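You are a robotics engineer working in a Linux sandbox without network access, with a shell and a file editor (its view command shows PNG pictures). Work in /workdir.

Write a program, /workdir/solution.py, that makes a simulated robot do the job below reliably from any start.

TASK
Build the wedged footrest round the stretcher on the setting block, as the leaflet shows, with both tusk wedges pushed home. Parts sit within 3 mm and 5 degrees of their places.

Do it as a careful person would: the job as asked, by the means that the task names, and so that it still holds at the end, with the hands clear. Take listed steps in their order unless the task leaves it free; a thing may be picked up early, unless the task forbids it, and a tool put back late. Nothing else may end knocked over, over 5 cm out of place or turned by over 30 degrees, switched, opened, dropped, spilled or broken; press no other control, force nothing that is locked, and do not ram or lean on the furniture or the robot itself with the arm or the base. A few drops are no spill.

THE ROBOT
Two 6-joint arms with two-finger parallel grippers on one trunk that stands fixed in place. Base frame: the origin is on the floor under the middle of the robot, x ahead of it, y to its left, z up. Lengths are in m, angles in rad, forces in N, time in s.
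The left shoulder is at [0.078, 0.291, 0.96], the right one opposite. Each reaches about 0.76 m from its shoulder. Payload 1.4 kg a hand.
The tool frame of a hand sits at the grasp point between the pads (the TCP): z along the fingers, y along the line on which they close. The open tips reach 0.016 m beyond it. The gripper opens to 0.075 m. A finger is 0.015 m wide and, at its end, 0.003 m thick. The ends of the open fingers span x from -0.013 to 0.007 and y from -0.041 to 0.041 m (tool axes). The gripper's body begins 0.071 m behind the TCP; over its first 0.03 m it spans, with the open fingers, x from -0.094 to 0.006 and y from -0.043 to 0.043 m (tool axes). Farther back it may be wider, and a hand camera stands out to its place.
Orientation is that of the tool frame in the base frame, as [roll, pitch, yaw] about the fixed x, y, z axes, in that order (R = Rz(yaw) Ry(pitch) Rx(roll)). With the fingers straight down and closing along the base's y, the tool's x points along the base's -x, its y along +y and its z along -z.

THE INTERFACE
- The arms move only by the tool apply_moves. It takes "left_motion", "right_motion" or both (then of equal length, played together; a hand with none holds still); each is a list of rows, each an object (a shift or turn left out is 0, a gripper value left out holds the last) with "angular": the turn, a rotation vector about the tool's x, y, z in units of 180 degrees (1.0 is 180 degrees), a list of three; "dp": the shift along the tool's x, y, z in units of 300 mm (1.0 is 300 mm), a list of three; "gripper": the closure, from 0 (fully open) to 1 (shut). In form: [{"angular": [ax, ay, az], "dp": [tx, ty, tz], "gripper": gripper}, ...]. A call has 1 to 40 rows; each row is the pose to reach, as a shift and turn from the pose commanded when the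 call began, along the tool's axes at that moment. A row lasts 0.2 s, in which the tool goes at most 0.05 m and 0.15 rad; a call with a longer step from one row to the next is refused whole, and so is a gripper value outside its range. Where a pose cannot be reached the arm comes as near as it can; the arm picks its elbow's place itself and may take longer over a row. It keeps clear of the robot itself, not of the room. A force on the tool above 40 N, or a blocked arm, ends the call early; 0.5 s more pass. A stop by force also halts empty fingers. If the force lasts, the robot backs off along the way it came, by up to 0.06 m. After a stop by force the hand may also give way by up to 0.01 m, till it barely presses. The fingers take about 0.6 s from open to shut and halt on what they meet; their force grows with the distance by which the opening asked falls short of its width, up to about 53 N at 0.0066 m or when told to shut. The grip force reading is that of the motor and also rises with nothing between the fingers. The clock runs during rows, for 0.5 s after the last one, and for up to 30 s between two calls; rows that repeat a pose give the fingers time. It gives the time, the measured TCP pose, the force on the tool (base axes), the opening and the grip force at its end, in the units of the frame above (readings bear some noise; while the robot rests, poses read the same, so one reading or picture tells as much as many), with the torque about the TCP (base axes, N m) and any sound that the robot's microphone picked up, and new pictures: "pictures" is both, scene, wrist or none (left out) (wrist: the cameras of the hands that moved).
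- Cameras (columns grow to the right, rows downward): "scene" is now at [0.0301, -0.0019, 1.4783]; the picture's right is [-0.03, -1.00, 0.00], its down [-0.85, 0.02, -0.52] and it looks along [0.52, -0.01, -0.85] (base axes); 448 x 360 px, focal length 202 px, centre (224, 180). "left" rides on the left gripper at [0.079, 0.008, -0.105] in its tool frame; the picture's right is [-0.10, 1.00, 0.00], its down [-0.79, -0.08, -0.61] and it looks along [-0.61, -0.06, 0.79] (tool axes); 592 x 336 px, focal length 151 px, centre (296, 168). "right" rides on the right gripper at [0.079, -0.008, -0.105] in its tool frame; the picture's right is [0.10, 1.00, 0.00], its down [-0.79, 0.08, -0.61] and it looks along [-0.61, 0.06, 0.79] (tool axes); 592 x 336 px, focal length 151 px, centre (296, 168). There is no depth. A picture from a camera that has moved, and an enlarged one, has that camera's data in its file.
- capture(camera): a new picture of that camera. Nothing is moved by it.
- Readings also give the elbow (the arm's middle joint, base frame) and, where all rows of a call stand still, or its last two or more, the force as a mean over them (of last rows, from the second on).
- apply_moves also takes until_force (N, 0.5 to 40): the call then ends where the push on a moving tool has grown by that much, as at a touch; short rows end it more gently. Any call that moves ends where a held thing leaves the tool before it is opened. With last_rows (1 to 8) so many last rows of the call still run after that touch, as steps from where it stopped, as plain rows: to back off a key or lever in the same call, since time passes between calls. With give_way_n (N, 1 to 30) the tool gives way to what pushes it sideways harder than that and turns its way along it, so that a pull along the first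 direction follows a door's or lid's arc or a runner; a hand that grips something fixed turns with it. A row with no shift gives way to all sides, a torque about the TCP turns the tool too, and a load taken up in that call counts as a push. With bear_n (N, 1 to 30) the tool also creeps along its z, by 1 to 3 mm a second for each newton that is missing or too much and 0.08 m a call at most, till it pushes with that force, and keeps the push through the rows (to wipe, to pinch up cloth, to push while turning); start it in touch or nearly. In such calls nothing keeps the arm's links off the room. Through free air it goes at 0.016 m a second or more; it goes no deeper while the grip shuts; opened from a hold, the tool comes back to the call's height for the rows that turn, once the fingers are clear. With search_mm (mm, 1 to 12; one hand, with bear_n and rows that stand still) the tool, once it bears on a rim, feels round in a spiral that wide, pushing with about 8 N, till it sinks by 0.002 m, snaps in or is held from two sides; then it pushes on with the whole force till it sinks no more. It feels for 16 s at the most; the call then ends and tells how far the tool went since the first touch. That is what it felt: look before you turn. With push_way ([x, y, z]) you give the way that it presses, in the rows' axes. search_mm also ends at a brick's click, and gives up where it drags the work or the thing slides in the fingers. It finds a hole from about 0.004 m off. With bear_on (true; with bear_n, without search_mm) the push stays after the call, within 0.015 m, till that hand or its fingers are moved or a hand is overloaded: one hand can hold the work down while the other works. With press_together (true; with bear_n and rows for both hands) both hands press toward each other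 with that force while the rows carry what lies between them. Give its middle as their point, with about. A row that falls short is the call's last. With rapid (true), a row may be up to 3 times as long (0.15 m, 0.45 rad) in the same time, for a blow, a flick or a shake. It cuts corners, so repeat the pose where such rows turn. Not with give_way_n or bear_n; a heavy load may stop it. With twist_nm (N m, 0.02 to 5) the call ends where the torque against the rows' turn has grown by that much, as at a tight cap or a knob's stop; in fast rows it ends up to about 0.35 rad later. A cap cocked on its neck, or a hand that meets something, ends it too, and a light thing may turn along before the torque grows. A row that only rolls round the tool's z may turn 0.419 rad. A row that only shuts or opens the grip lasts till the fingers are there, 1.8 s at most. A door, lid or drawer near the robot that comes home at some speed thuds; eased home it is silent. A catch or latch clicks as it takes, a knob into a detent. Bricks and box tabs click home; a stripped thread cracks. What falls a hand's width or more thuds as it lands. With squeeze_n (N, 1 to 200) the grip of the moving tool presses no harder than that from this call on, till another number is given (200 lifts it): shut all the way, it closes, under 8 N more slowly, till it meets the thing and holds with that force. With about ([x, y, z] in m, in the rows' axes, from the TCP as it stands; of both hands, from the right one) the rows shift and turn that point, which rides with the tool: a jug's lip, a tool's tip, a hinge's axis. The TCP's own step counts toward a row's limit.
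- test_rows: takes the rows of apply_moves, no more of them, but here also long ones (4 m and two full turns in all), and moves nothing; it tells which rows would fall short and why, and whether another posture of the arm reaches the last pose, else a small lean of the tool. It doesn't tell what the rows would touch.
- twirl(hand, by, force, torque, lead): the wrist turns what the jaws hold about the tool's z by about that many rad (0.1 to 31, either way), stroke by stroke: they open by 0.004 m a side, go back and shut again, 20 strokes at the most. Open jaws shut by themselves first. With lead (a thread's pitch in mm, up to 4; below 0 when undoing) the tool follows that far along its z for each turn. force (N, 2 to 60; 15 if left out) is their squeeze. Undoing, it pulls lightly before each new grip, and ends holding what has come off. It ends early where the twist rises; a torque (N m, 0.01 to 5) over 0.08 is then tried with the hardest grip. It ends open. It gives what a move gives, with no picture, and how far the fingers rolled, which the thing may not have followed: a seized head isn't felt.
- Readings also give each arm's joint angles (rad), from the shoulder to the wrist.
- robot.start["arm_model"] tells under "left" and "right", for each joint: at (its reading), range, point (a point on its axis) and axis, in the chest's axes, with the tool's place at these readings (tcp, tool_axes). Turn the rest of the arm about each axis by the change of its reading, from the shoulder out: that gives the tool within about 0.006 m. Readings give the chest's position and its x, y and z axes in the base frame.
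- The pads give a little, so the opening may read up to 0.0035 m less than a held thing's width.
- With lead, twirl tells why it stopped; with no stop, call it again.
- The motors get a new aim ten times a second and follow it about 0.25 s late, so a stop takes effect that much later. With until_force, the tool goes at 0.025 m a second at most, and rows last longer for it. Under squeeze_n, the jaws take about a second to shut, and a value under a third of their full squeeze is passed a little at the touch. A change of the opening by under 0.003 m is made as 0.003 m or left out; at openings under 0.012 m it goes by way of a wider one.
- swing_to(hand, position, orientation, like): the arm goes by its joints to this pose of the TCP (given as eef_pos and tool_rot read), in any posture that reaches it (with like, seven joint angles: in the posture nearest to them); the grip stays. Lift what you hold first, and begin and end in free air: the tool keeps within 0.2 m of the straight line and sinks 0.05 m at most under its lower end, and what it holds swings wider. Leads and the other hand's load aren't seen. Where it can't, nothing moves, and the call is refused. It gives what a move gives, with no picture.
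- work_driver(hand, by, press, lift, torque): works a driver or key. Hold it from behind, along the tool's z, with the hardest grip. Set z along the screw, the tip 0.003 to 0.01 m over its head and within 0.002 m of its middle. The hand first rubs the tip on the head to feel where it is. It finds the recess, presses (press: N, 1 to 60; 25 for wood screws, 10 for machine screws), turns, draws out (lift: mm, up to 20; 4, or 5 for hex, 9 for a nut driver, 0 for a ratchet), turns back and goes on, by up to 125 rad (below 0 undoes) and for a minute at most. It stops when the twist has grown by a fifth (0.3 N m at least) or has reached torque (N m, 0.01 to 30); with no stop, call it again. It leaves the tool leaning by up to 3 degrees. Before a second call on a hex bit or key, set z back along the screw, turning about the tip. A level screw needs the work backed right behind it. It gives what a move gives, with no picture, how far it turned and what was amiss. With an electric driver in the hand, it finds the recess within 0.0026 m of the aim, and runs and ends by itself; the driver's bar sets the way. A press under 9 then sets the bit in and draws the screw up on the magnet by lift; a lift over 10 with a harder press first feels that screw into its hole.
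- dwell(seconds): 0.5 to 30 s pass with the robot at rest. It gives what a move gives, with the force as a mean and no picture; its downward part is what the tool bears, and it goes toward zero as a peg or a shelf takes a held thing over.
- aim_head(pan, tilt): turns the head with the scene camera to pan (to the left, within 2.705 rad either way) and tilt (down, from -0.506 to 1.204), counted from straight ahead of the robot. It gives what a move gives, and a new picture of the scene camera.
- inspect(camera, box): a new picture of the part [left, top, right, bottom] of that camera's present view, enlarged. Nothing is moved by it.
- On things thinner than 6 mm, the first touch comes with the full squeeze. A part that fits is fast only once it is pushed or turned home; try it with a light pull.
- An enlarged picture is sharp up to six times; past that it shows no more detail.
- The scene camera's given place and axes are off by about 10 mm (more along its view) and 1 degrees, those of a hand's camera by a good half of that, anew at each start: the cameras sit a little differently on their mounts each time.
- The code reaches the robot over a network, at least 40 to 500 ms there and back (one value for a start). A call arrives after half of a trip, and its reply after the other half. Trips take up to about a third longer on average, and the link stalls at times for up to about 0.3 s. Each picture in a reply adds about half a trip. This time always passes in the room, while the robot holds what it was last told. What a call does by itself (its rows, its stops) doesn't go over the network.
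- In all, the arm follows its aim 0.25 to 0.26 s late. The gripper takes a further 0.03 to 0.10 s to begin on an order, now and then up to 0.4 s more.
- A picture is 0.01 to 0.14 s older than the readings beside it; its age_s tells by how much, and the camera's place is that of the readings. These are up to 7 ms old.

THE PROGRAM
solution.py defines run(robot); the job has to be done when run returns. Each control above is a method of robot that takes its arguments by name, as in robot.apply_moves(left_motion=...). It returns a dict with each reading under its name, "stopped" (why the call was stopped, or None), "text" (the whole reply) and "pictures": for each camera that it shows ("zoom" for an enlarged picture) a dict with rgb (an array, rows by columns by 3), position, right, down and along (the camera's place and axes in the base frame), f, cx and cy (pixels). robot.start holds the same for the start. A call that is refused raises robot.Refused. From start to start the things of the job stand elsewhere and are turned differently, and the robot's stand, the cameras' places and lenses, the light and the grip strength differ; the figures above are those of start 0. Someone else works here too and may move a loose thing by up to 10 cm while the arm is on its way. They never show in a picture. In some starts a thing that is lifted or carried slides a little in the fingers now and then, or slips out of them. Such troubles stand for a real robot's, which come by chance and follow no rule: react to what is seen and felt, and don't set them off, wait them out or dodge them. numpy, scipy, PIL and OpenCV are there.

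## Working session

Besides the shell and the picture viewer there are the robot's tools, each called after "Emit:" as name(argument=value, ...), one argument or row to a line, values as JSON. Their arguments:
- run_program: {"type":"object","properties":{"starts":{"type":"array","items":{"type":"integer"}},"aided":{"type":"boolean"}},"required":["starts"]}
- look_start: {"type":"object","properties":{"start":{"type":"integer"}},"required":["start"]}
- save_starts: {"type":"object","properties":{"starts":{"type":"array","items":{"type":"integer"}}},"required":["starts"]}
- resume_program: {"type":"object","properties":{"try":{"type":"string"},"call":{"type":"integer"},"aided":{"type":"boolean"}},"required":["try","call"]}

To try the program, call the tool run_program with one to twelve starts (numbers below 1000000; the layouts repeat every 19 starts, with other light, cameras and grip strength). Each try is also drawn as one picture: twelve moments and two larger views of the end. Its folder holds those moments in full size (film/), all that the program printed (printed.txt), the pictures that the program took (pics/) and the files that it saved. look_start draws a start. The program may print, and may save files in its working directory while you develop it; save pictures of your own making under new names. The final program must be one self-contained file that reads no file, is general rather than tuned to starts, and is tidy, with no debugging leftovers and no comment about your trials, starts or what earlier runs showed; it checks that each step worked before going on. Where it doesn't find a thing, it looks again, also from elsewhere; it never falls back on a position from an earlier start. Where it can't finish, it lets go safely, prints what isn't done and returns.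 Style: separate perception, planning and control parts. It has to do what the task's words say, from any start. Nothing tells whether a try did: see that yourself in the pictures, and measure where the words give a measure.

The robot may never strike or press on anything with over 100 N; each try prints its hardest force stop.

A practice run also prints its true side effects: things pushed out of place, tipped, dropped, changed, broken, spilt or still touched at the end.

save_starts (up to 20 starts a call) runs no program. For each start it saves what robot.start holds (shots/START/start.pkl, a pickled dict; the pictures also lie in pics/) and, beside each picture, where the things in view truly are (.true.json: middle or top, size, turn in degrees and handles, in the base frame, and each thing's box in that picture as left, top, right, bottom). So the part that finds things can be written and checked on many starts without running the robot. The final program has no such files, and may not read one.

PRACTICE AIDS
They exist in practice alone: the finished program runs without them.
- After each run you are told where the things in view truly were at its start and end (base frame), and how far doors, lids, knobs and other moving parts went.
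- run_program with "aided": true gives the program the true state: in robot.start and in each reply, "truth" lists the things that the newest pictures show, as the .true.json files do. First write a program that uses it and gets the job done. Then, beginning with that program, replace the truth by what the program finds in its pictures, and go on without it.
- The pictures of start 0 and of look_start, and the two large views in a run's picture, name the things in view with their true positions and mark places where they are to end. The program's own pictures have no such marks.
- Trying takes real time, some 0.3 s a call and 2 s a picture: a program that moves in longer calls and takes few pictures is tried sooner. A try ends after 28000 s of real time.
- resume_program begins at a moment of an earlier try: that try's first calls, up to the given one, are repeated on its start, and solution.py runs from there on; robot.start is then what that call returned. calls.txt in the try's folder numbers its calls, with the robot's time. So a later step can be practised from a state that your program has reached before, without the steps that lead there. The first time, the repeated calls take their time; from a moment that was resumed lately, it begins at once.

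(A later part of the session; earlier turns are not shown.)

```bash
cd /workdir; cat src/p_plan.py
```

```text
# ======================================================================================
# Planning: grips and ways
# ======================================================================================

PAD = 8 * MM
TRAVEL_HEIGHT = 0.905
LEAST_ROOM = 0.08
TAKE_LEANS = np.array([0, 6, -6, 12, -12, 18, -18, 24, -24]) * DEG
LEG_RUN = 60 * MM
LEG_WAY = Shape(grain=50).add_box((-10, 74), (-68, 68), (-70, 60))


def grips_of(kind):
    """All the tool's poses on a part of this kind, in the part's axes, and how far off the best hold each is."""
    yaw = 0 if kind.across is Y else np.pi / 2
    grips = [pose(hold, hand_turn(yaw + flip, tilt)) @ pose(-PAD * Z) for hold in kind.holds
             for flip in ([0, np.pi] if kind.turns == 1 else [0]) for tilt in np.arange(-90, 91, 10) * DEG]
    grips = np.array(grips)
    return grips, np.linalg.norm((grips @ pose(PAD * Z))[:, :3, 3] - kind.holds[0], axis=1)


def fill_in(corners, stride=12 * MM):
    """The poses along straight ways from corner to corner."""
    poses = list(corners[:1])
    for start, end in zip(corners, corners[1:]):
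        poses += between(start, end, int(np.linalg.norm(end[:3, 3] - start[:3, 3]) / stride) + 1)
    return np.array(poses)


class Move:
    """How a part gets to a goal: by which arm and grip, and by which shifts it leaves its place.

    For the arm to reach so far, the hand may have to lean about the part's long axis: then take differs
    from grip (both are in the part's axes), or the part arrives turned by lean.
    """

    def __init__(self, part, arm, take, grip, way_out, goal, lean, cost):
        self.part, self.arm, self.take, self.grip = part, arm, take, grip
        self.way_out, self.goal, self.lean, self.cost = way_out, goal, lean, cost

    def is_awkward(self):
        return np.linalg.norm(self.lean) > 7 * DEG or abs(self.grip[0, 3]) > 90 * MM


class Planner:
    def __init__(self, rig, bench):
        self.rig, self.bench, self.trunk = rig, bench, Frame(np.eye(4), TRUNK)

    def hand_gap(self, arm, angles, opening, things):
        """For each set of angles, how much room the arm has beyond a margin that grows away from the fingertips."""
        frames = arm.frames(angles)
        hand = np.vstack([PALM.skin, apply(arm.camera.local, CAMERA.skin),
                          *(shape.skin + sign * opening / 2 * Y for sign, shape in FINGERS.items())])
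        links = [apply(frames[:, index], link.shape.skin) for index, link in enumerate(arm.links, 1)]
        points = np.concatenate([apply(frames[:, 6], hand), *links[1:]], axis=1)
        margins = np.full(points.shape[1], 12 * MM)
        margins[:len(hand)] = 1.2 * MM + 0.04 * (16 * MM - hand[:, 2])
        return (np.minimum(gaps(points, [*things, self.trunk]), points[..., 2] - TABLE) - margins).min(axis=1)

    def climb(self, arm, tool, shifts, top=TRAVEL_HEIGHT):
        """The tool's corners through the shifts and then up to the top, drawn in as far as the arm needs."""
        corners = [tool] + [shifted(tool, shift) for shift in shifts]
        inward = unit((arm.chain.base[:3, 3] - tool[:3, 3]) * (1, 1, 0))
        up = max(top - corners[-1][2, 3], 20 * MM) * Z
        tops = np.array([shifted(corners[-1], up + pull * inward) for pull in np.arange(0, 0.1, 0.01)])
        return corners + [tops[np.argmax(arm.angles_for(tops)[1] > LEAST_ROOM)]]

    def is_clear(self, arm, corners, opening, things):
        angles, room = arm.angles_for(fill_in(corners))
        return room.min() > LEAST_ROOM and self.hand_gap(arm, angles, opening, things).min() > 0

    def ways_out(self, part, things):
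        """The shifts by which the part can leave its place: straight up, or first aside."""
        load = np.vstack([apply(other.world, other.shape.skin) for other in self.bench.with_riders(part)])
        things = [thing for thing in things if not thing.rides_on(part) and thing is not part.parent]
        needed = min(3 * MM, gaps(load, things).min() - 0.5 * MM)
        height = (30 if part.parent is None else 40) * MM * Z

        def is_free(way, room_above):
            shifts = fill_in([pose(shift) for shift in (0 * Z, *way, way[-1] + 0.06 * Z)], 8 * MM)[:, :3, 3]
            least = gaps(load + shifts[:, None], things).min(axis=1)
            return least.min() > needed and least[-8:].min() > room_above

        if is_free([height], needed):
            return [[height]]
        ways = []
        for angle in np.arange(16) * np.pi / 8:
            asides = (distance * rotation(angle * Z) @ part.world[:3, 0] + 4 * MM * Z for distance in np.arange(15, 240, 15) * MM)
            ways += itertools.islice((way for way in ([4 * MM * Z, aside, aside + height] for aside in asides)
                                      if is_free(way, 8 * MM)), 1)
        return sorted(ways, key=lambda way: np.linalg.norm(way[-1]))

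    def plan(self, part, goal, way_in, arms=None, things=None, leans=(0,)):
        """The handiest move of the part to the goal pose among the things, or None."""
        kind, start, count = part.kind, part.world, len(part.kind.symmetries)
        things = self.bench.things() if things is None else things
        others = [thing for thing in things if not thing.rides_on(part)]
        grips, off_centre = grips_of(kind)
        take_leans = TAKE_LEANS if kind in (RAIL, TREAD) else (0,)
        options = []
        for arm in arms or self.rig.arms:
            takes, take_costs = self.stances(arm, start, kind, grips, take_leans, 30 * MM)
            gives, give_costs = self.stances(arm, goal, kind, grips, leans, way_in[-1][2])
            totals = take_costs.min(axis=1) + give_costs.min(axis=1) + off_centre * 25
            options += [(totals[index], arm, grips[index], takes[index], take_costs[index], gives[index], give_costs[index])
                        for index in np.flatnonzero(np.isfinite(totals))]
        ways_out = self.ways_out(part, things) if options else []

        def handy(arm, tools, costs, opening, obstacles):
            ranked = np.argsort(costs)[:min(14, np.isfinite(costs).sum())]
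            return ranked[self.hand_gap(arm, arm.angles_for(tools[ranked])[0], opening, obstacles) > 0]

        best, least = None, np.inf
        for total, arm, grip, takes, take_costs, gives, give_costs in sorted(options, key=lambda option: option[0]):
            if total > least - 0.05 or not ways_out:
                break
            take_options = handy(arm, takes, take_costs, kind.opening, things)
            give = next((index for index in (handy(arm, gives, give_costs, kind.width + 6 * MM, others) if len(take_options) else ())
                         if self.is_clear(arm, self.climb(arm, gives[index], way_in), kind.width, others)
                         and self.is_clear(arm, self.climb(arm, gives[index], [20 * MM * Z]), kind.width + 6 * MM, others)),
                        None)
            take, way_out = next(((index, way) for index in (() if give is None else take_options)
                                  if self.is_clear(arm, self.climb(arm, takes[index], [30 * MM * Z]), kind.opening, things)
                                  for way in ways_out
                                  if self.is_clear(arm, self.climb(arm, takes[index], way), kind.width, others)), (None, None))
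            cost = np.inf if take is None else total + take_costs[take] - take_costs.min() + give_costs[give] - give_costs.min()
            if cost < least:
                own, other = kind.symmetries[take % count], kind.symmetries[give % count]
                best, least = Move(part, arm, inverse(start) @ takes[take], own @ grip, way_out,
                                   goal @ other @ inverse(own), leans[give // count] * goal[:3, 0], cost), cost
        return best

    def stances(self, arm, place, kind, grips, leans, rise):
        """For each grip, the tool's poses on a part at this place, and how awkward each is for the arm."""
        places = [turned_about(place, place[:3, 3], lean * place[:3, 0]) @ kind.symmetries for lean in leans]
        tools = np.concatenate(places) @ grips[:, None]
        room = np.minimum(arm.angles_for(tools)[1], arm.angles_for(pose(rise * Z) @ tools)[1])
        tilt = np.arctan2(-tools[..., 2, 0], -tools[..., 2, 2])
        costs = np.abs(tilt - 10 * DEG) + 4 * np.maximum(0.4 - room, 0) + 25 * np.repeat(np.abs(leans), len(kind.symmetries))
        return tools, np.where((room > LEAST_ROOM) & (np.abs(tilt) < 75 * DEG), costs, np.inf)

    def plan_fitting(self, part, end, side, things=None):
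        """The move that brings a part to its seat or, if it is a leg, before its tenon."""
        kind, goal = part.kind, self.bench.stretcher.world @ place_of(part.kind, end, side)
        if kind is LEG:
            outward = LEG_RUN * goal[:3, 0]
            return self.plan(part, goal, [outward, outward + 30 * MM * Z], [self.rig.arms[end > 0]], things)
        leans = np.array([0, 2, 4, 6, 9]) * DEG if kind in (RAIL, TREAD) else (0,)
        move = self.plan(part, shifted(goal, kind.drop * Z), [(kind.gates[0] - kind.drop + 12 * MM) * Z], things=things, leans=leans)
        if move:
            move.goal = shifted(move.goal, -kind.drop * Z)
        return move

    def plan_press(self, part, points):
        """The arm, the point and the hand's turn with which the shut fingertips best push down on the part."""
        yaws = yaw_of(part.world) + np.arange(0, 360, 15) * DEG
        stances = [(point, hand_turn(yaw, tilt), abs(tilt)) for point in points for yaw in yaws
                   for tilt in np.arange(-10, 51, 10) * DEG]
        tools = np.array([pose(apply(part.world, point) + 2 * MM * Z, turn) @ pose(-16 * MM * Z) for point, turn, _ in stances])
        others, options = [thing for thing in self.bench.things() if thing is not part], []
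        for arm in self.rig.arms:
            room = np.minimum(*(arm.angles_for(pose(height * Z) @ tools)[1] for height in (-0.06, 0.04)))
            options += [(tilt + 4 * max(0.4 - spare, 0), arm, point, turn, tool)
                        for (point, turn, tilt), tool, spare in zip(stances, tools, room) if spare > LEAST_ROOM]
        for _, arm, point, turn, tool in sorted(options, key=lambda option: option[0]):
            if self.is_clear(arm, self.climb(arm, shifted(tool, -6 * MM * Z), [30 * MM * Z]), 3 * MM, others):
                return arm, point, turn
        raise Trouble(f"the fingertips do not get at the {part.name}")

    def is_handy(self, part, end, side):
        move = self.plan_fitting(part, end, side)
        return move is not None and not move.is_awkward()

    def to_come(self, kinds):
        """The parts of these kinds as they will stand in the footrest."""
        return [Frame(place_of(*seat), seat[0].shape, self.bench.stretcher) for seat in SEATS if seat[0] in kinds]

    def site(self):
        """The room that the legs need to slide on."""
        return [Frame(place_of(LEG, end), LEG_WAY, self.bench.stretcher) for end in SIGNS]

    def can_serve(self, parts, seats, things=None):
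        """Whether the parts can be shared out so that one can be brought to each seat."""
        possible = functools.cache(lambda part, seat: self.plan_fitting(part, *seat[1:], things) is not None)
        return any(all(map(possible, order, seats)) for order in itertools.permutations(parts))

    def can_take(self, part, things=None):
        leans = TAKE_LEANS if part.kind in (RAIL, TREAD) else (0,)
        return self.plan(part, part.world, [30 * MM * Z], things=things, leans=leans) is not None

    def stays_handy(self, part):
        """Whether the part, or what it holds, can still be taken when the footrest has grown beside it."""
        things = [thing for thing in self.bench.things() if thing not in self.bench.loose(LEG)]
        if part.kind is not HOLDER:
            return self.can_take(part, things + self.to_come((LEG, WEDGE, RAIL, TREAD)))
        return all(self.can_serve([rider for rider in self.bench.loose(kind) if rider.parent is part],
                                  [seat for seat in SEATS if seat[0] is kind and not self.bench.is_done(*seat)],
                                  things + self.to_come(earlier))
                   for kind, earlier in ((WEDGE, [LEG]), (PEG, [LEG, WEDGE, RAIL])))

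    def in_the_way(self, part):
        return gaps(apply(part.world, part.shape.skin), self.site()).min() < 7 * MM

    def free_spots(self, part):
        """Poses on the bare table, clear of all things and of the site, the nearest first.

        The peg holder is no part of the footrest, so it gets only as far as a nudge.
        """
        start, nudge = part.world, part.kind is HOLDER
        reach, pitch, turns = (38 * MM, 6 * MM, np.arange(-20, 21, 4)) if nudge else (0.6, 25 * MM, np.arange(-90, 90, 15))
        shifts = np.arange(-(reach // pitch), reach // pitch + 1) * pitch
        steps = np.array([step for step in itertools.product(shifts, shifts, turns * DEG) if np.hypot(*step[:2]) < reach])
        steps = steps[np.argsort(np.hypot(steps[:, 0], steps[:, 1]) + 0.06 * np.abs(steps[:, 2]))]
        spots = axis_turns(2, steps[:, 2]) @ pose(turn=start[:3, :3])
        spots[:, :3, 3] = np.c_[start[:2, 3] + steps[:, :2], np.full(len(steps), start[2, 3])]
        outline = np.unique(np.round(part.shape.skin * (1, 1, 0) / (10 * MM)), axis=0, return_index=True)[1]
        points = apply(spots, part.shape.skin[outline])
        table = self.bench.table
        cells = np.clip(np.round(table.cells(points)).astype(int), 0, (len(table.YS) - 1, len(table.XS) - 1))
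        on_table = table.bare[cells[..., 1], cells[..., 0]].min(axis=1) > (0 if nudge else 15 * MM)
        spots, points = spots[on_table | nudge], points[on_table | nudge]
        others = [thing for thing in self.bench.things() if not thing.rides_on(part)] + self.site()
        others += [] if nudge else self.to_come([TREAD])
        clear = gaps(points, others).min(axis=1) if len(spots) else np.zeros(0)
        for least in (12 * MM, 8 * MM, 4 * MM) if nudge else (30 * MM, 15 * MM):
            yield from spots[clear > least]

    def plan_shift(self, part, good):
        """A move of the part to a free spot, for which good() holds when the part lies there."""
        start, tried = part.local, []
        apart = 12 * MM if part.kind is HOLDER else 45 * MM
        for spot in self.free_spots(part) if self.can_take(part) else ():
            ends = apply(spot, part.shape.box_corners())
            if any(np.abs(ends - other).max() < apart for other in tried):
                continue
            tried.append(ends)
            part.local = spot
            suits = good()
            part.local = start
            move = suits and self.plan(part, spot, [30 * MM * Z])
            if move or len(tried) > 150:
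                return move or None
        return None

    def route(self, arm, tool, opening):
        """Joint angles that lead the arm, with what it holds, to the tool pose."""
        end, room = arm.angles_for(tool)
        if room < 0:
            raise Trouble(f"the {arm.side} arm does not reach that far")
        held = self.bench.with_riders(arm.hand)
        things = [thing for thing in self.bench.things() if thing not in held] + self.rig.other(arm).all_parts()
        load = [apply(inverse(arm.hand.world) @ part.world, part.shape.skin[::3]) for part in held]

        def slack(vias):
            corners = [arm.angles, *vias, end]
            angles = np.vstack([np.linspace(a, b, int(np.abs(b - a).max() / 0.06) + 2) for a, b in zip(corners, corners[1:])])
            tools = arm.frames(angles)[:, 6]
            free = self.hand_gap(arm, angles, opening, things)
            for skin in load:
                points = apply(tools, skin)
                free = np.minimum(free, np.minimum(gaps(points, [*things, self.trunk]), points[..., 2] - TABLE).min(axis=1))
            way = np.r_[0, np.cumsum(np.linalg.norm(np.diff(tools[:, :3, 3], axis=0), axis=1))]
            wanted = np.minimum(np.minimum(free[0] + 0.1 * way, free[-1] + 0.1 * (way[-1] - way)) - 3 * MM, 18 * MM)
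            return (free - wanted).min(), (free - min(free[0], free[-1], 3 * MM)).min()

        random, best = np.random.default_rng(0), (-np.inf, None)
        ends = arm.frames(np.array([arm.angles, end]))[:, 6]
        for attempt in range(150):
            vias = []
            if attempt:
                shifts = random.uniform((-0.12, -0.06, 0), (0.03, 0.06, 0.14), (2, 3)) * min(1, 0.3 + attempt / 15)
                vias, room = arm.angles_for(np.array([shifted(*pair) for pair in zip(ends, shifts)]))
                if room.min() < LEAST_ROOM:
                    continue
            spare, least = slack(vias)
            if spare >= 0:
                return [*vias, end]
            if least >= -1 * MM and spare > best[0]:
                best = spare, [*vias, end]
        if best[1] is None:
            raise Trouble(f"no free way for the {arm.side} arm")
        return best[1]
```

```bash
cd /workdir; cat src/r_skill.py; cat dev/build.py dev/dbg.py dev/rec.py
```

```text
# ======================================================================================
# Control: taking, carrying and seating parts
# ======================================================================================

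class Skills:
    PECKS = np.array([(0, 0), (0, 0), (0.8, 0), (-0.8, 0), (0, 0.8), (0, -0.8), (0, 0), (1.2, 1.2), (-1.2, -1.2)]) * MM

    def __init__(self, rig, bench, eyes, planner):
        self.rig, self.bench, self.eyes, self.planner = rig, bench, eyes, planner

    def go(self, arm, tool, opening=None):
        route = self.planner.route(arm, tool, max(arm.opening, opening or 0))
        self.rig.travel({arm: route}, opening)

    def go_over(self, arm, tool, height, opening=None, top=TRAVEL_HEIGHT):
        """To the upper end of the way that leads down to the tool pose. The other hand makes room if it can."""
        other = self.rig.other(arm)
        if other.held is None:
            self.park(other)
        self.go(arm, self.planner.climb(arm, tool, [height * Z], top)[-1], opening)

    @staticmethod
    def resting_pose(arm):
        return pose((0.15, arm.sign * 0.55, 1.0), hand_turn(arm.sign * 60 * DEG, 0))

    def park(self, arm):
        if np.linalg.norm(difference(self.resting_pose(arm), arm.hand.world)[:3]) > 0.05:
            self.go(arm, self.resting_pose(arm))

    def see(self, arm, focus, close=(), **options):
        lost = self.eyes.look(arm, focus, close, **options)
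        if lost:
            raise Trouble(f"the {lost[0].name} is not where it was")

    def follow(self, arm, corners):
        """Along the corners: slowly while near things, faster on the last stretch."""
        arm.lag = np.zeros(6)
        for corner in corners[:-1]:
            self.rig.move({arm: corner}, 6 * MM)
        self.rig.move({arm: corners[-1]}, 20 * MM)

    def settle(self, arm, tool, tolerance, shake=1.0):
        """To the tool pose through free air, and again till the hand is on the upright line through it."""
        for _ in range(5):
            self.rig.move({arm: tool}, 5 * MM, shake=shake)
            if arm.miss(tool) < tolerance and abs(arm.hand.world[2, 3] - tool[2, 3]) < 2.5 * MM:
                break

    def grasp(self, move):
        """Find the part from above, go down to it and shut the fingers on it."""
        arm, part, kind = move.arm, move.part, move.part.kind
        base, planned = part.parent or part, part.world

        def tool(height=0):
            return shifted(part.world @ move.take, height * Z)

        self.go_over(arm, tool(), 30 * MM, kind.opening)
        self.see(arm, corners_of(base, part), doubts={base: 3, part: 3})
        above = corners_of(part)[:, 2].max() - apply(tool(), 16 * MM * Z)[2]
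        if np.abs(corners_of(part) - apply(planned, kind.shape.box_corners())).max() > 12 * MM:
            raise Trouble(f"the {kind.name} has been moved")
        self.rig.move({arm: tool(above + 12 * MM)}, 15 * MM)
        self.see(arm, corners_of(base, part), [corners_of(part)] * (base is not part), doubts={base: 1, part: 1})
        self.settle(arm, tool(above + 6 * MM), 2 * MM, shake=0)
        self.rig.move({arm: tool()}, 5 * MM, shake=0.8)
        if arm.miss(tool()) > 1.5 * MM or abs(arm.hand.world[2, 3] - tool()[2, 3]) > 1.5 * MM:
            self.rig.move({arm: tool()}, 5 * MM, shake=0.8)
        if arm.hand.world[2, 3] > tool(4 * MM)[2, 3]:
            raise Trouble(f"the fingers do not get down to the {kind.name}")
        self.rig.set_opening([arm], 0)
        if not -4.5 * MM < arm.opening - kind.width < 2 * MM:
            raise Trouble(f"the fingers missed the {kind.name}")
        self.take_over(arm, part)

    def take_over(self, arm, part):
        """The part rides in the hand from now on, flat between the pads."""
        arm.origin = Frame(part.local, parent=part.parent)
        part.attach(arm.hand)
        across = part.local[:3, :3] @ part.kind.across
        if part.kind is PEG:
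            across = unit(Y - part.local[:3, 2] * part.local[1, 2])
        local = turned_about(part.local, np.zeros(3), np.cross(across, Y) * np.sign(across[1]))
        part.local, arm.held = shifted(local, -local[1, 3] * Y), part

    def pick(self, move):
        arm, part = move.arm, move.part
        self.grasp(move)
        hanging = arm.hand.world[2, 3] - corners_of(part)[:, 2].min()
        top = max(TRAVEL_HEIGHT, TABLE + 0.095 + hanging)
        self.follow(arm, self.planner.climb(arm, arm.hand.world, move.way_out, top)[1:])
        self.see(arm, corners_of(part), doubts={part: 3})

    def release(self, arms, parent=None):
        """Stop pushing, then open the fingers a little."""
        opening = max(arm.opening for arm in arms) + 8 * MM
        for arm in arms:
            arm.held.attach(parent)
            arm.held, arm.lag = None, np.zeros(6)
        self.rig.move({arm: arm.hand.world for arm in arms}, 5 * MM, HELD)
        self.rig.set_opening(arms, opening)

    def withdraw(self, arm):
        self.follow(arm, self.planner.climb(arm, arm.hand.world, [30 * MM * Z])[1:])

    def stand(self, arm, place, anchor=None):
        """Bring the held part down on the table at the place, which may be given in an anchor's axes."""
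        part = arm.held
        near = [part, anchor] if anchor else [part]

        def tool(height=0):
            return shifted((anchor.world @ place if anchor else place) @ inverse(part.local), height * Z)

        self.go_over(arm, tool(), 30 * MM, top=tool(0.09)[2, 3])
        self.see(arm, corners_of(*near), doubts={part: 2})
        self.rig.move({arm: tool(16 * MM)}, 10 * MM)
        self.see(arm, corners_of(*near), scene=bool(anchor))
        self.settle(arm, tool(5 * MM), 1.2 * MM)
        for _ in range(4):
            self.rig.move({arm: tool(-2 * MM)}, 3 * MM, shake=0.8)
            if arm.hand.world[2, 3] < tool(1 * MM)[2, 3]:
                break

    def put_down(self, arm, place):
        part = arm.held
        self.stand(arm, place)
        self.release([arm])
        part.local = upright((*part.local[:2, 3], part.kind.lies_at), yaw_of(part.local))
        self.withdraw(arm)
        self.see(arm, corners_of(part), doubts={part: 3})

    def retire(self, arm):
        """Whatever went before: leave the arm parked, with nothing in its hand."""
        part = arm.held
        if part and arm.opening < part.kind.width - 4.5 * MM:
            part.attach(None)
            arm.held = None
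        if arm.held:
            raise RuntimeError("still holding")
        if arm.hand.world[2, 3] < TRAVEL_HEIGHT - 10 * MM:
            self.withdraw(arm)
        self.park(arm)

    def leg_tool(self, arm, seat, out):
        """The tool pose with the held leg so far out from its seat."""
        return self.bench.stretcher.world @ shifted(seat, np.sign(seat[0, 3]) * out * X) @ inverse(arm.held.local)

    def leg_error(self, arm, seat):
        """How far the held leg is from its seat: outward, across and upward."""
        error = apply(inverse(self.bench.stretcher.world), arm.held.world[:3, 3]) - seat[:3, 3]
        return error * (np.sign(seat[0, 3]), 1, 1)

    def slide(self, tools, squeeze=0, free=LEVEL):
        """Move legs that stand on the table, bearing on it lightly and toward the stretcher's middle."""
        middle = self.bench.stretcher.world[:3, 3]
        forces = {arm: -0.7 * Z + squeeze * unit((middle - arm.held.world[:3, 3]) * (1, 1, 0)) for arm in tools}
        for arm, tool in tools.items():
            if arm.hand.world[2, 3] > tool[2, 3] + 1 * MM:
                arm.lag[2] = max(arm.lag[2] - 1.5 * MM, -8 * MM)
        self.rig.move(tools, 3 * MM, free, forces, shake=1)

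    def thread_leg(self, arm, seat):
        """Stand the held leg before the tenon and slide it over the tenon's end."""
        stretcher, leg = self.bench.stretcher, arm.held
        self.stand(arm, shifted(seat, np.sign(seat[0, 3]) * LEG_RUN * X), stretcher)
        for _ in range(5):
            self.slide({arm: self.leg_tool(arm, seat, 56 * MM)})
            self.see(arm, corners_of(leg, stretcher), slack=1.5, scene=True)
            for _ in range(5):
                _, across, up = self.leg_error(arm, seat)
                if abs(across) < 0.7 * MM and up < 1 * MM:
                    break
                self.slide({arm: self.leg_tool(arm, seat, 55 * MM)})
            for out in (50, 45, 40):
                self.slide({arm: self.leg_tool(arm, seat, out * MM)})
            self.see(arm, corners_of(leg, stretcher), doubts={stretcher: 4}, slack=1.5, scene=True)
            if self.leg_error(arm, seat)[0] < 47 * MM:
                return
            arm.lag[:2] = 0
        raise Trouble("a leg does not go on its tenon")

    def close_legs(self, seats):
        """Both hands slide their legs up to the shoulders and leave the stretcher in the middle of its block."""
        stretcher, block = self.bench.stretcher, self.bench.block.world
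        legs, ends = [arm.held for arm in seats], np.sign([seat[0, 3] for seat in seats.values()])
        axis, astray = block[:3, 0], np.zeros(2)

        def tools(out):
            drift = apply(inverse(block), stretcher.world[:3, 3])[0]
            return {arm: shifted(self.leg_tool(arm, seat, out), -(drift + offset) * axis)
                    for (arm, seat), offset in zip(seats.items(), astray)}

        def measure():
            places = self.eyes.along_block(legs)
            astray[:] = places - [apply(inverse(block), leg.world[:3, 3])[0] for leg in legs]
            return places * ends - abs(place_of(LEG, 1)[0, 3])

        for out in (28, 16, 7):
            self.slide(tools(out * MM))
        for arm in seats:
            self.see(arm, corners_of(arm.held, stretcher), doubts={stretcher: 4}, slack=1.5, scene=True)
        measure()
        self.slide(tools(3 * MM))
        for attempt in range(6):
            for _ in range(2):
                self.slide(tools(0), 2 + 0.5 * attempt)
                common = np.mean([arm.lag[:3] @ axis for arm in seats])
                for arm in seats:
                    arm.lag[:3] += (common - arm.lag[:3] @ axis) * axis
            outs = measure()
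            if outs.sum() < 1.5 * MM and np.ptp(outs) < 1.8 * MM:
                break
        for arm in seats:
            self.see(arm, corners_of(arm.held, stretcher), doubts={stretcher: 4}, slack=2, scene=True)
        self.release(list(seats), stretcher)
        for arm in seats:
            self.withdraw(arm)
            self.see(arm, corners_of(*legs), doubts={leg: 3 for leg in legs}, scene=True)

    def sink(self, arm, tool, gate, look):
        """Lower the held part through the opening at the gate's height. If it lands on the rim, try anew."""
        for attempt, offset in enumerate(self.PECKS):
            self.settle(arm, tool(gate + 4 * MM), 0.9 * MM)
            if attempt % 2 == 0:
                look()
            if arm.miss(tool(gate + 4 * MM, offset)) > 0.9 * MM:
                self.settle(arm, tool(gate + 4 * MM, offset), 0.9 * MM)
            for depth, shake in ((8, 1), (12, 1.6)):
                self.rig.move({arm: tool(gate - depth * MM, offset)}, 2.5 * MM, 0.5 * LEVEL, shake=shake)
                if arm.hand.world[2, 3] < tool(gate - 4.5 * MM)[2, 3]:
                    return
        raise Trouble(f"the {arm.held.name} does not go into its seat")

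    def insert(self, move, seat):
        """Lower the held part into its seat, let go of it and see that it is down."""
        arm, part, kind, stretcher = move.arm, move.part, move.part.kind, self.bench.stretcher
        place = inverse(stretcher.world) @ move.goal
        pivot = place[:3, 3] + (kind.gates[0] + kind.shape.low[2]) * Z
        lean = move.lean @ stretcher.world[:3, :3]

        def tool(height, offset=(0, 0)):
            raised = turned_about(shifted(place, np.r_[offset, height]), pivot, lean)
            return stretcher.world @ stepped(raised, self.bench.entry(*seat)) @ inverse(part.local)

        def look(**options):
            site = apply(stretcher.world @ place, kind.shape.box_corners())
            close = [np.vstack([site, corners_of(part)])] * (kind in (WEDGE, PEG))
            self.see(arm, corners_of(part, stretcher, *self.bench.fitted(LEG)), close, **{"scene": True, **options})

        self.go_over(arm, tool(kind.drop), kind.gates[0] - kind.drop + 14 * MM)
        look(doubts={part: 2}, scene=False)
        self.rig.move({arm: tool(kind.gates[0] + 12 * MM)}, 6 * MM)
        for gate in kind.gates:
            self.sink(arm, tool, gate, look)
        self.rig.move({arm: tool(kind.drop or -4 * MM)}, 4 * MM, 0.5 * LEVEL, shake=1)
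        self.release([arm], stretcher)
        part.local = place
        self.withdraw(arm)
        look(doubts={part: 4})

    def press(self, part, arm, point, turn, force):
        """Push down with the shut fingertips on a point of a fitted part."""
        def tool(height):
            return pose(apply(part.world, point) + height * Z, turn) @ pose(-16 * MM * Z)

        focus = corners_of(part, *self.bench.fitted(LEG))
        self.go_over(arm, tool(0), 30 * MM, 0)
        self.see(arm, focus, doubts={part: 1})
        self.settle(arm, tool(22 * MM), 2 * MM, shake=0)
        self.see(arm, focus, [corners_of(part)], doubts={part: 1}, scene=True)
        self.settle(arm, tool(5 * MM), 1.2 * MM)
        self.rig.move({arm: tool(-5 * MM)}, 3 * MM, 0.5 * LEVEL, shake=1)
        for share in (0.3, 0.65, 1, 0.3, 0):
            self.rig.move({arm: tool(0)}, 8 * MM, 0.5 * LEVEL, {arm: -share * force * Z})
        self.withdraw(arm)
        self.see(arm, focus, [corners_of(part)], doubts={part: 3}, scene=True)
import sys,os
src=''.join(open(f'/workdir/src/{f}.py').read() for f in open('/workdir/dev/order.txt').read().split() if os.path.exists(f'/workdir/src/{f}.py'))
if 'final' not in sys.argv:
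    src+=open('/workdir/dev/rec.py').read()+f"\nAIDED_SURVEY={'aided' in sys.argv}; SHOW_MOVES={'moves' in sys.argv}\n"+open('/workdir/dev/dbg.py').read()
    for a in sys.argv[1:]:
        if a.endswith('.py'): src+=open(a).read()
open('/workdir/solution.py','w').write(src); compile(src,'s','exec'); print(len(src.splitlines()),'lines')


import sys as _sys, traceback as _tb
_G={}
def _overlay(fit,view):
    im=view.rgb[...,::-1].copy()
    for e in fit.edges:
        if e.view is view and hasattr(e,'found'):
            for p,ww in zip(e.pixels,e.misses(1.2)[1]):
                cv2.circle(im,(int(p[0]*16),int(p[1]*16)),14,(0,200,0) if ww>0.45 else (255,0,255),-1,cv2.LINE_AA,4)
    return im
def _six(d): return np.round(np.r_[d[:3]*1e3,d[3:]/DEG],1)
def _wrap(cls,name,before=None,after=None):
    f=getattr(cls,name)
    def g(self,*a,**k):
        c=before(self,*a,**k) if before else None
        r=f(self,*a,**k)
        if after: after(self,r,c,*a,**k)
        return r
    setattr(cls,name,g)
def _n(): return len(_G['rec'].log)-1
def _save(fit,tag=''):
    ims=[_overlay(fit,v) for v in fit.views]; h=max(i.shape[0] for i in ims)
    cv2.imwrite(f'ov_{_n():04d}{tag}.jpg',np.hstack([np.pad(i,((0,h-i.shape[0]),(0,0),(0,0))) for i in ims]),[cv2.IMWRITE_JPEG_QUALITY,85])
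def _after_look(self,lost,t0,arm,*a,**k):
    fit=self.last
    _save(fit)
    _G.setdefault('looks',[]).append(dict(n=_n(),arm=arm.side,hand=arm.hand.local,mount=arm.camera.local,opening=arm.opening,head=stepped(self.head.local,fit.unknowns[self.head]@fit.state[fit.part_of(self.head)]) if self.head in fit.unknowns else None,
        cams=['scene' if v.camera is self.head else 'hand' for v in fit.views],screens=[[f.world for f in a.all_parts()] for a in self.rig.arms],
        parts=[(p.name,p.world,'hand' if p.parent is arm.hand else 'other' if p.parent is not None and not isinstance(p.parent,Part) else p.parent and p.parent.name) for p in self.bench.parts]))
    sup=' '.join(f'{p.name[:3]}:{fit.support(p)[0]:.2f}/{fit.support(p)[1]}' for p in fit.things if fit.support(p)[1])
    mv=' '.join(f'{f.name[:3]}{_six(difference(f.local,fit.starts[f]))}' for f in fit.unknowns if f.name and np.abs(_six(difference(f.local,fit.starts[f]))).max()>1.2)
    print(f'[{_n()}] look {arm.side[0]} hand{_six(difference(arm.hand.local,fit.starts[arm.hand]))} {sup} | {mv} {'LOST '+str([p.name for p in lost]) if lost else ''} ({_time.time()-t0:.1f}s)')
_wrap(Eyes,'look',lambda *a,**k:_time.time(),_after_look)
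def _after_move(self,r,c,tools,*a,**k):
    if _G.get('moves'): print(f'[{_n()}]   move',*[f'{arm.side[0]} err{_six(difference(arm.hand.world,t))} lag{_six(arm.lag)}' for arm,t in tools.items()])
_wrap(Rig,'move',None,_after_move)
_wrap(Rig,'set_opening',None,lambda s,r,c,arms,o:print(f'[{_n()}] opening',o,[a.opening for a in arms]))
_wrap(Eyes,'calibrate',None,lambda s,r,c,arm:print('mount',arm.side,_six(difference(arm.camera.local,arm.given_mount))))
def _after_plan(self,m,t0,*a,**k):
    part=m.part
    if _G.get('quiet') or not m: return
    t=m and m.part.world@m.grip; g=m and m.goal@m.grip
    print(f'[{_n()}] plan',part.name,np.round(part.world[:3,3]*1e3),m and (m.arm.side,np.round(m.grip[:3,3]*1e3),'tilt',round(np.arctan2(-t[2,0],-t[2,2])/DEG),'yaw',round(yaw_of(t@pose(turn=POINTING_DOWN))/DEG),round(yaw_of(g@pose(turn=POINTING_DOWN))/DEG),'lean',round(np.linalg.norm(m.lean)/DEG),len(m.way_out)),f'({_time.time()-t0:.1f}s)')
_wrap(Job,'choose',lambda *a,**k:_time.time(),_after_plan)
def _after_along(self,r,c,parts): _save(self.last); print(f'[{_n()}] along',np.round(r*1e3,1),'est',[round(apply(inverse(self.bench.block.world),p.world[:3,3])[0]*1e3,1) for p in parts],[round(self.last.support(p)[0],2) for p in parts],_truth('leg board'))
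_wrap(Eyes,'along_block',None,_after_along)
def _truth(name):
    for l in _G['rec'].log[::-1]:
        if l['r'].get('pictures') and 'truth' in l['r']: return [[round(c*1e3) for c in t['centre']]+[t['yaw'],t['tilt']] for t in l['r']['truth'] if t['name']==name]
def _say(cls,name): _wrap(cls,name,lambda s,*a,**k:print(f'[{_n()}] >>',name,*[getattr(x,'side',None) or getattr(x,'name',None) or (round(x*1e3) if isinstance(x,float) else '') for x in a]))
for _f in 'stand thread_leg close_legs sink press retire put_down'.split(): _say(Skills,_f)
_say(Job,'take_stock'); _say(Job,'shift')
_wrap(Planner,'plan_press',None,lambda s,r,c,*a:print('   press with',r[0].side,'yaw',round(yaw_of(r[2]@POINTING_DOWN)/DEG),'tilt',round(np.arctan2(-r[2][2,0],-r[2][2,2])/DEG)))
def _after_fit(self,r,c,kind,end,side):
    p=min(self.bench.fitted(kind),key=lambda p:self.bench.misfit(p,place_of(kind,end,side))[0]); d,a=self.bench.misfit(p,place_of(kind,end,side))
    print(f'[{_n()}] FITTED',kind.name,end,side,np.round((p.local[:3,3]-place_of(kind,end,side)[:3,3])*1e3,1),round(a/DEG,1),f'{_time.time()-_G["t0"]:.0f}s')
_wrap(Job,'fit',None,_after_fit)
KINDS={'leg board':LEG,'tenoned stretcher':STRETCHER,'notched rail':RAIL,'tread board':TREAD,'peg holder':HOLDER,'tusk wedge':WEDGE,'walnut peg':PEG}
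_run=run
def run(robot):
    _sys.stdout=open('dbg.txt','w',buffering=1); _G['rec']=R=Rec(robot); _G['moves']=SHOW_MOVES; t=_G['t0']=_time.time()
    try: _run(R)
    except Exception: print(_tb.format_exc())
    finally:
        R.save(); _pickle.dump(_G.get('looks',[]),open('looks.pkl','wb')); print('END',_n(),round(_time.time()-t))


import pickle as _pickle, time as _time, zlib as _zlib
np.set_printoptions(precision=4, suppress=True, linewidth=170)
class Rec:
    """dev only: records every call"""
    def __init__(s, robot):
        s.r=robot; s.start=robot.start; s.Refused=robot.Refused; s.log=[]; s.tag={}; s.note('start',{},robot.start)
    def note(s,name,kw,r):
        d={k:v for k,v in r.items() if k!='pictures'}
        d['pictures']={c:{k:(cv2.imencode('.png',np.ascontiguousarray(v[...,:3]))[1] if k=='rgb' else v) for k,v in p.items()} for c,p in (r.get('pictures') or {}).items()}
        s.log.append(dict(name=name,kw=kw,r=d,tag=dict(getattr(s,'tag',{}))))
    def __getattr__(s,name):
        f=getattr(s.r,name)
        def call(**kw):
            r=f(**kw); s.note(name,kw,r); return r
        return call
    def save(s): _pickle.dump(s.log,open('log.pkl','wb'))
```

```bash
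cd /workdir; ls runs | tail -12; d=$(ls -d runs/016*38*); echo $d; grep -n -E 'FITTED|plan' $d/dbg.txt; ls dev
```

```text
014_start23
014_start24
014_start25
014_start26
014_start27
014_start28
015_start0
015_start1
016_start38
016_start39
016_start43
016_start49
runs/016_start38
28:[39] plan leg [523. 167. 800.] ('left', array([ 0.,  4., 45.]), 'tilt', 30, 'yaw', 4, 0, 'lean', 0, 1) (0.0s)
55:[69] plan leg [ 611. -249.  800.] ('right', array([ 0.,  4., 45.]), 'tilt', 30, 'yaw', 17, 0, 'lean', 0, 1) (3.4s)
103:[124] FITTED leg 1 0 [ 0.2  0.1 -0.5] 0.2 292s
104:[124] plan wedge [ 435. -192.  777.] ('right', array([ 5.,  0., 32.]), 'tilt', -20, 'yaw', -81, -90, 'lean', 0, 1) (0.2s)
147:[177] FITTED wedge 1 0 [-0.2  0.2 -2.9] 0.9 377s
148:[177] plan wedge [400.  30. 777.] ('left', array([ 5.,  0., 32.]), 'tilt', -9, 'yaw', -81, 90, 'lean', 0, 1) (0.0s)
195:[234] FITTED wedge -1 0 [ 0.2  0.1 -2.8] 1.6 471s
196:[234] plan rail [ 510. -438.  756.] ('right', array([26., -0.,  7.]), 'tilt', 50, 'yaw', -32, 90, 'lean', 6, 1) (0.3s)
285:[329] FITTED rail 0 1 [-0.3  0.  -0. ] 1.2 738s
286:[329] plan rail [ 517. -317.  756.] ('right', array([-4.,  0.,  9.]), 'tilt', 30, 'yaw', 4, 89, 'lean', 0, 1) (0.1s)
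320:[365] FITTED rail 0 -1 [-0.2  0.4  0.4] 0.2 821s
321:[365] plan peg [419. -99. 766.] ('right', array([-1., -4., 21.]), 'tilt', 29, 'yaw', -6, 29, 'lean', 0, 1) (0.3s)
344:[394] FITTED peg 1 1 [-0.2  0.2  0.2] 0.4 870s
345:[394] plan peg [405. -12. 766.] ('left', array([-3., -2., 21.]), 'tilt', 30, 'yaw', -51, -16, 'lean', 0, 1) (0.2s)
372:[428] FITTED peg -1 1 [ 0.4 -0.1  0. ] 0.4 929s
373:[428] plan peg [412. -56. 766.] ('right', array([ 1., -2., 22.]), 'tilt', 20, 'yaw', 39, -1, 'lean', 0, 1) (0.1s)
399:[461] FITTED peg 1 -1 [ 0.  -0.3  0.9] 0.8 986s
400:[461] plan peg [ 425. -142.  766.] ('left', array([-4., -1., 21.]), 'tilt', 30, 'yaw', -66, -46, 'lean', 0, 1) (0.0s)
429:[497] FITTED peg -1 -1 [ 0.2 -0.4  0.3] 0.1 1043s
430:[497] plan tread [502. 401. 749.] ('left', array([66., -0.,  8.]), 'tilt', 50, 'yaw', -5, -91, 'lean', 4, 1) (0.3s)
458:[527] FITTED tread 0 1 [ 0.7  0.6 -0.3] 0.2 1097s
459:[527] plan tread [512. 263. 749.] ('left', array([ 5., -0.,  9.]), 'tilt', 40, 'yaw', -5, -91, 'lean', 0, 1) (0.1s)
486:[556] FITTED tread 0 -1 [ 0.4 -0.7  0. ] 0.5 1150s
aid.py
base0.py
build.py
dbg.py
e1.py
e2.py
e3.py
e4.py
e5.py
e6.py
g.pkl
grid.py
help0.py
kin0.py
lib.py
order.txt
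poses.pkl
rec.py
rect.py
shp.py
t1.py
t10.py
t11.py
t12.py
t13.py
t14.py
t15.py
t16.py
t17.py
t18.py
t19.py
t2.py
t20.py
t21.py
t22.py
t23.py
t24.py
t25.py
t3.py
t4.py
t5.py
t6.py
t7.py
t8.py
t9.py
vt.py
x1.py
x2.py
```

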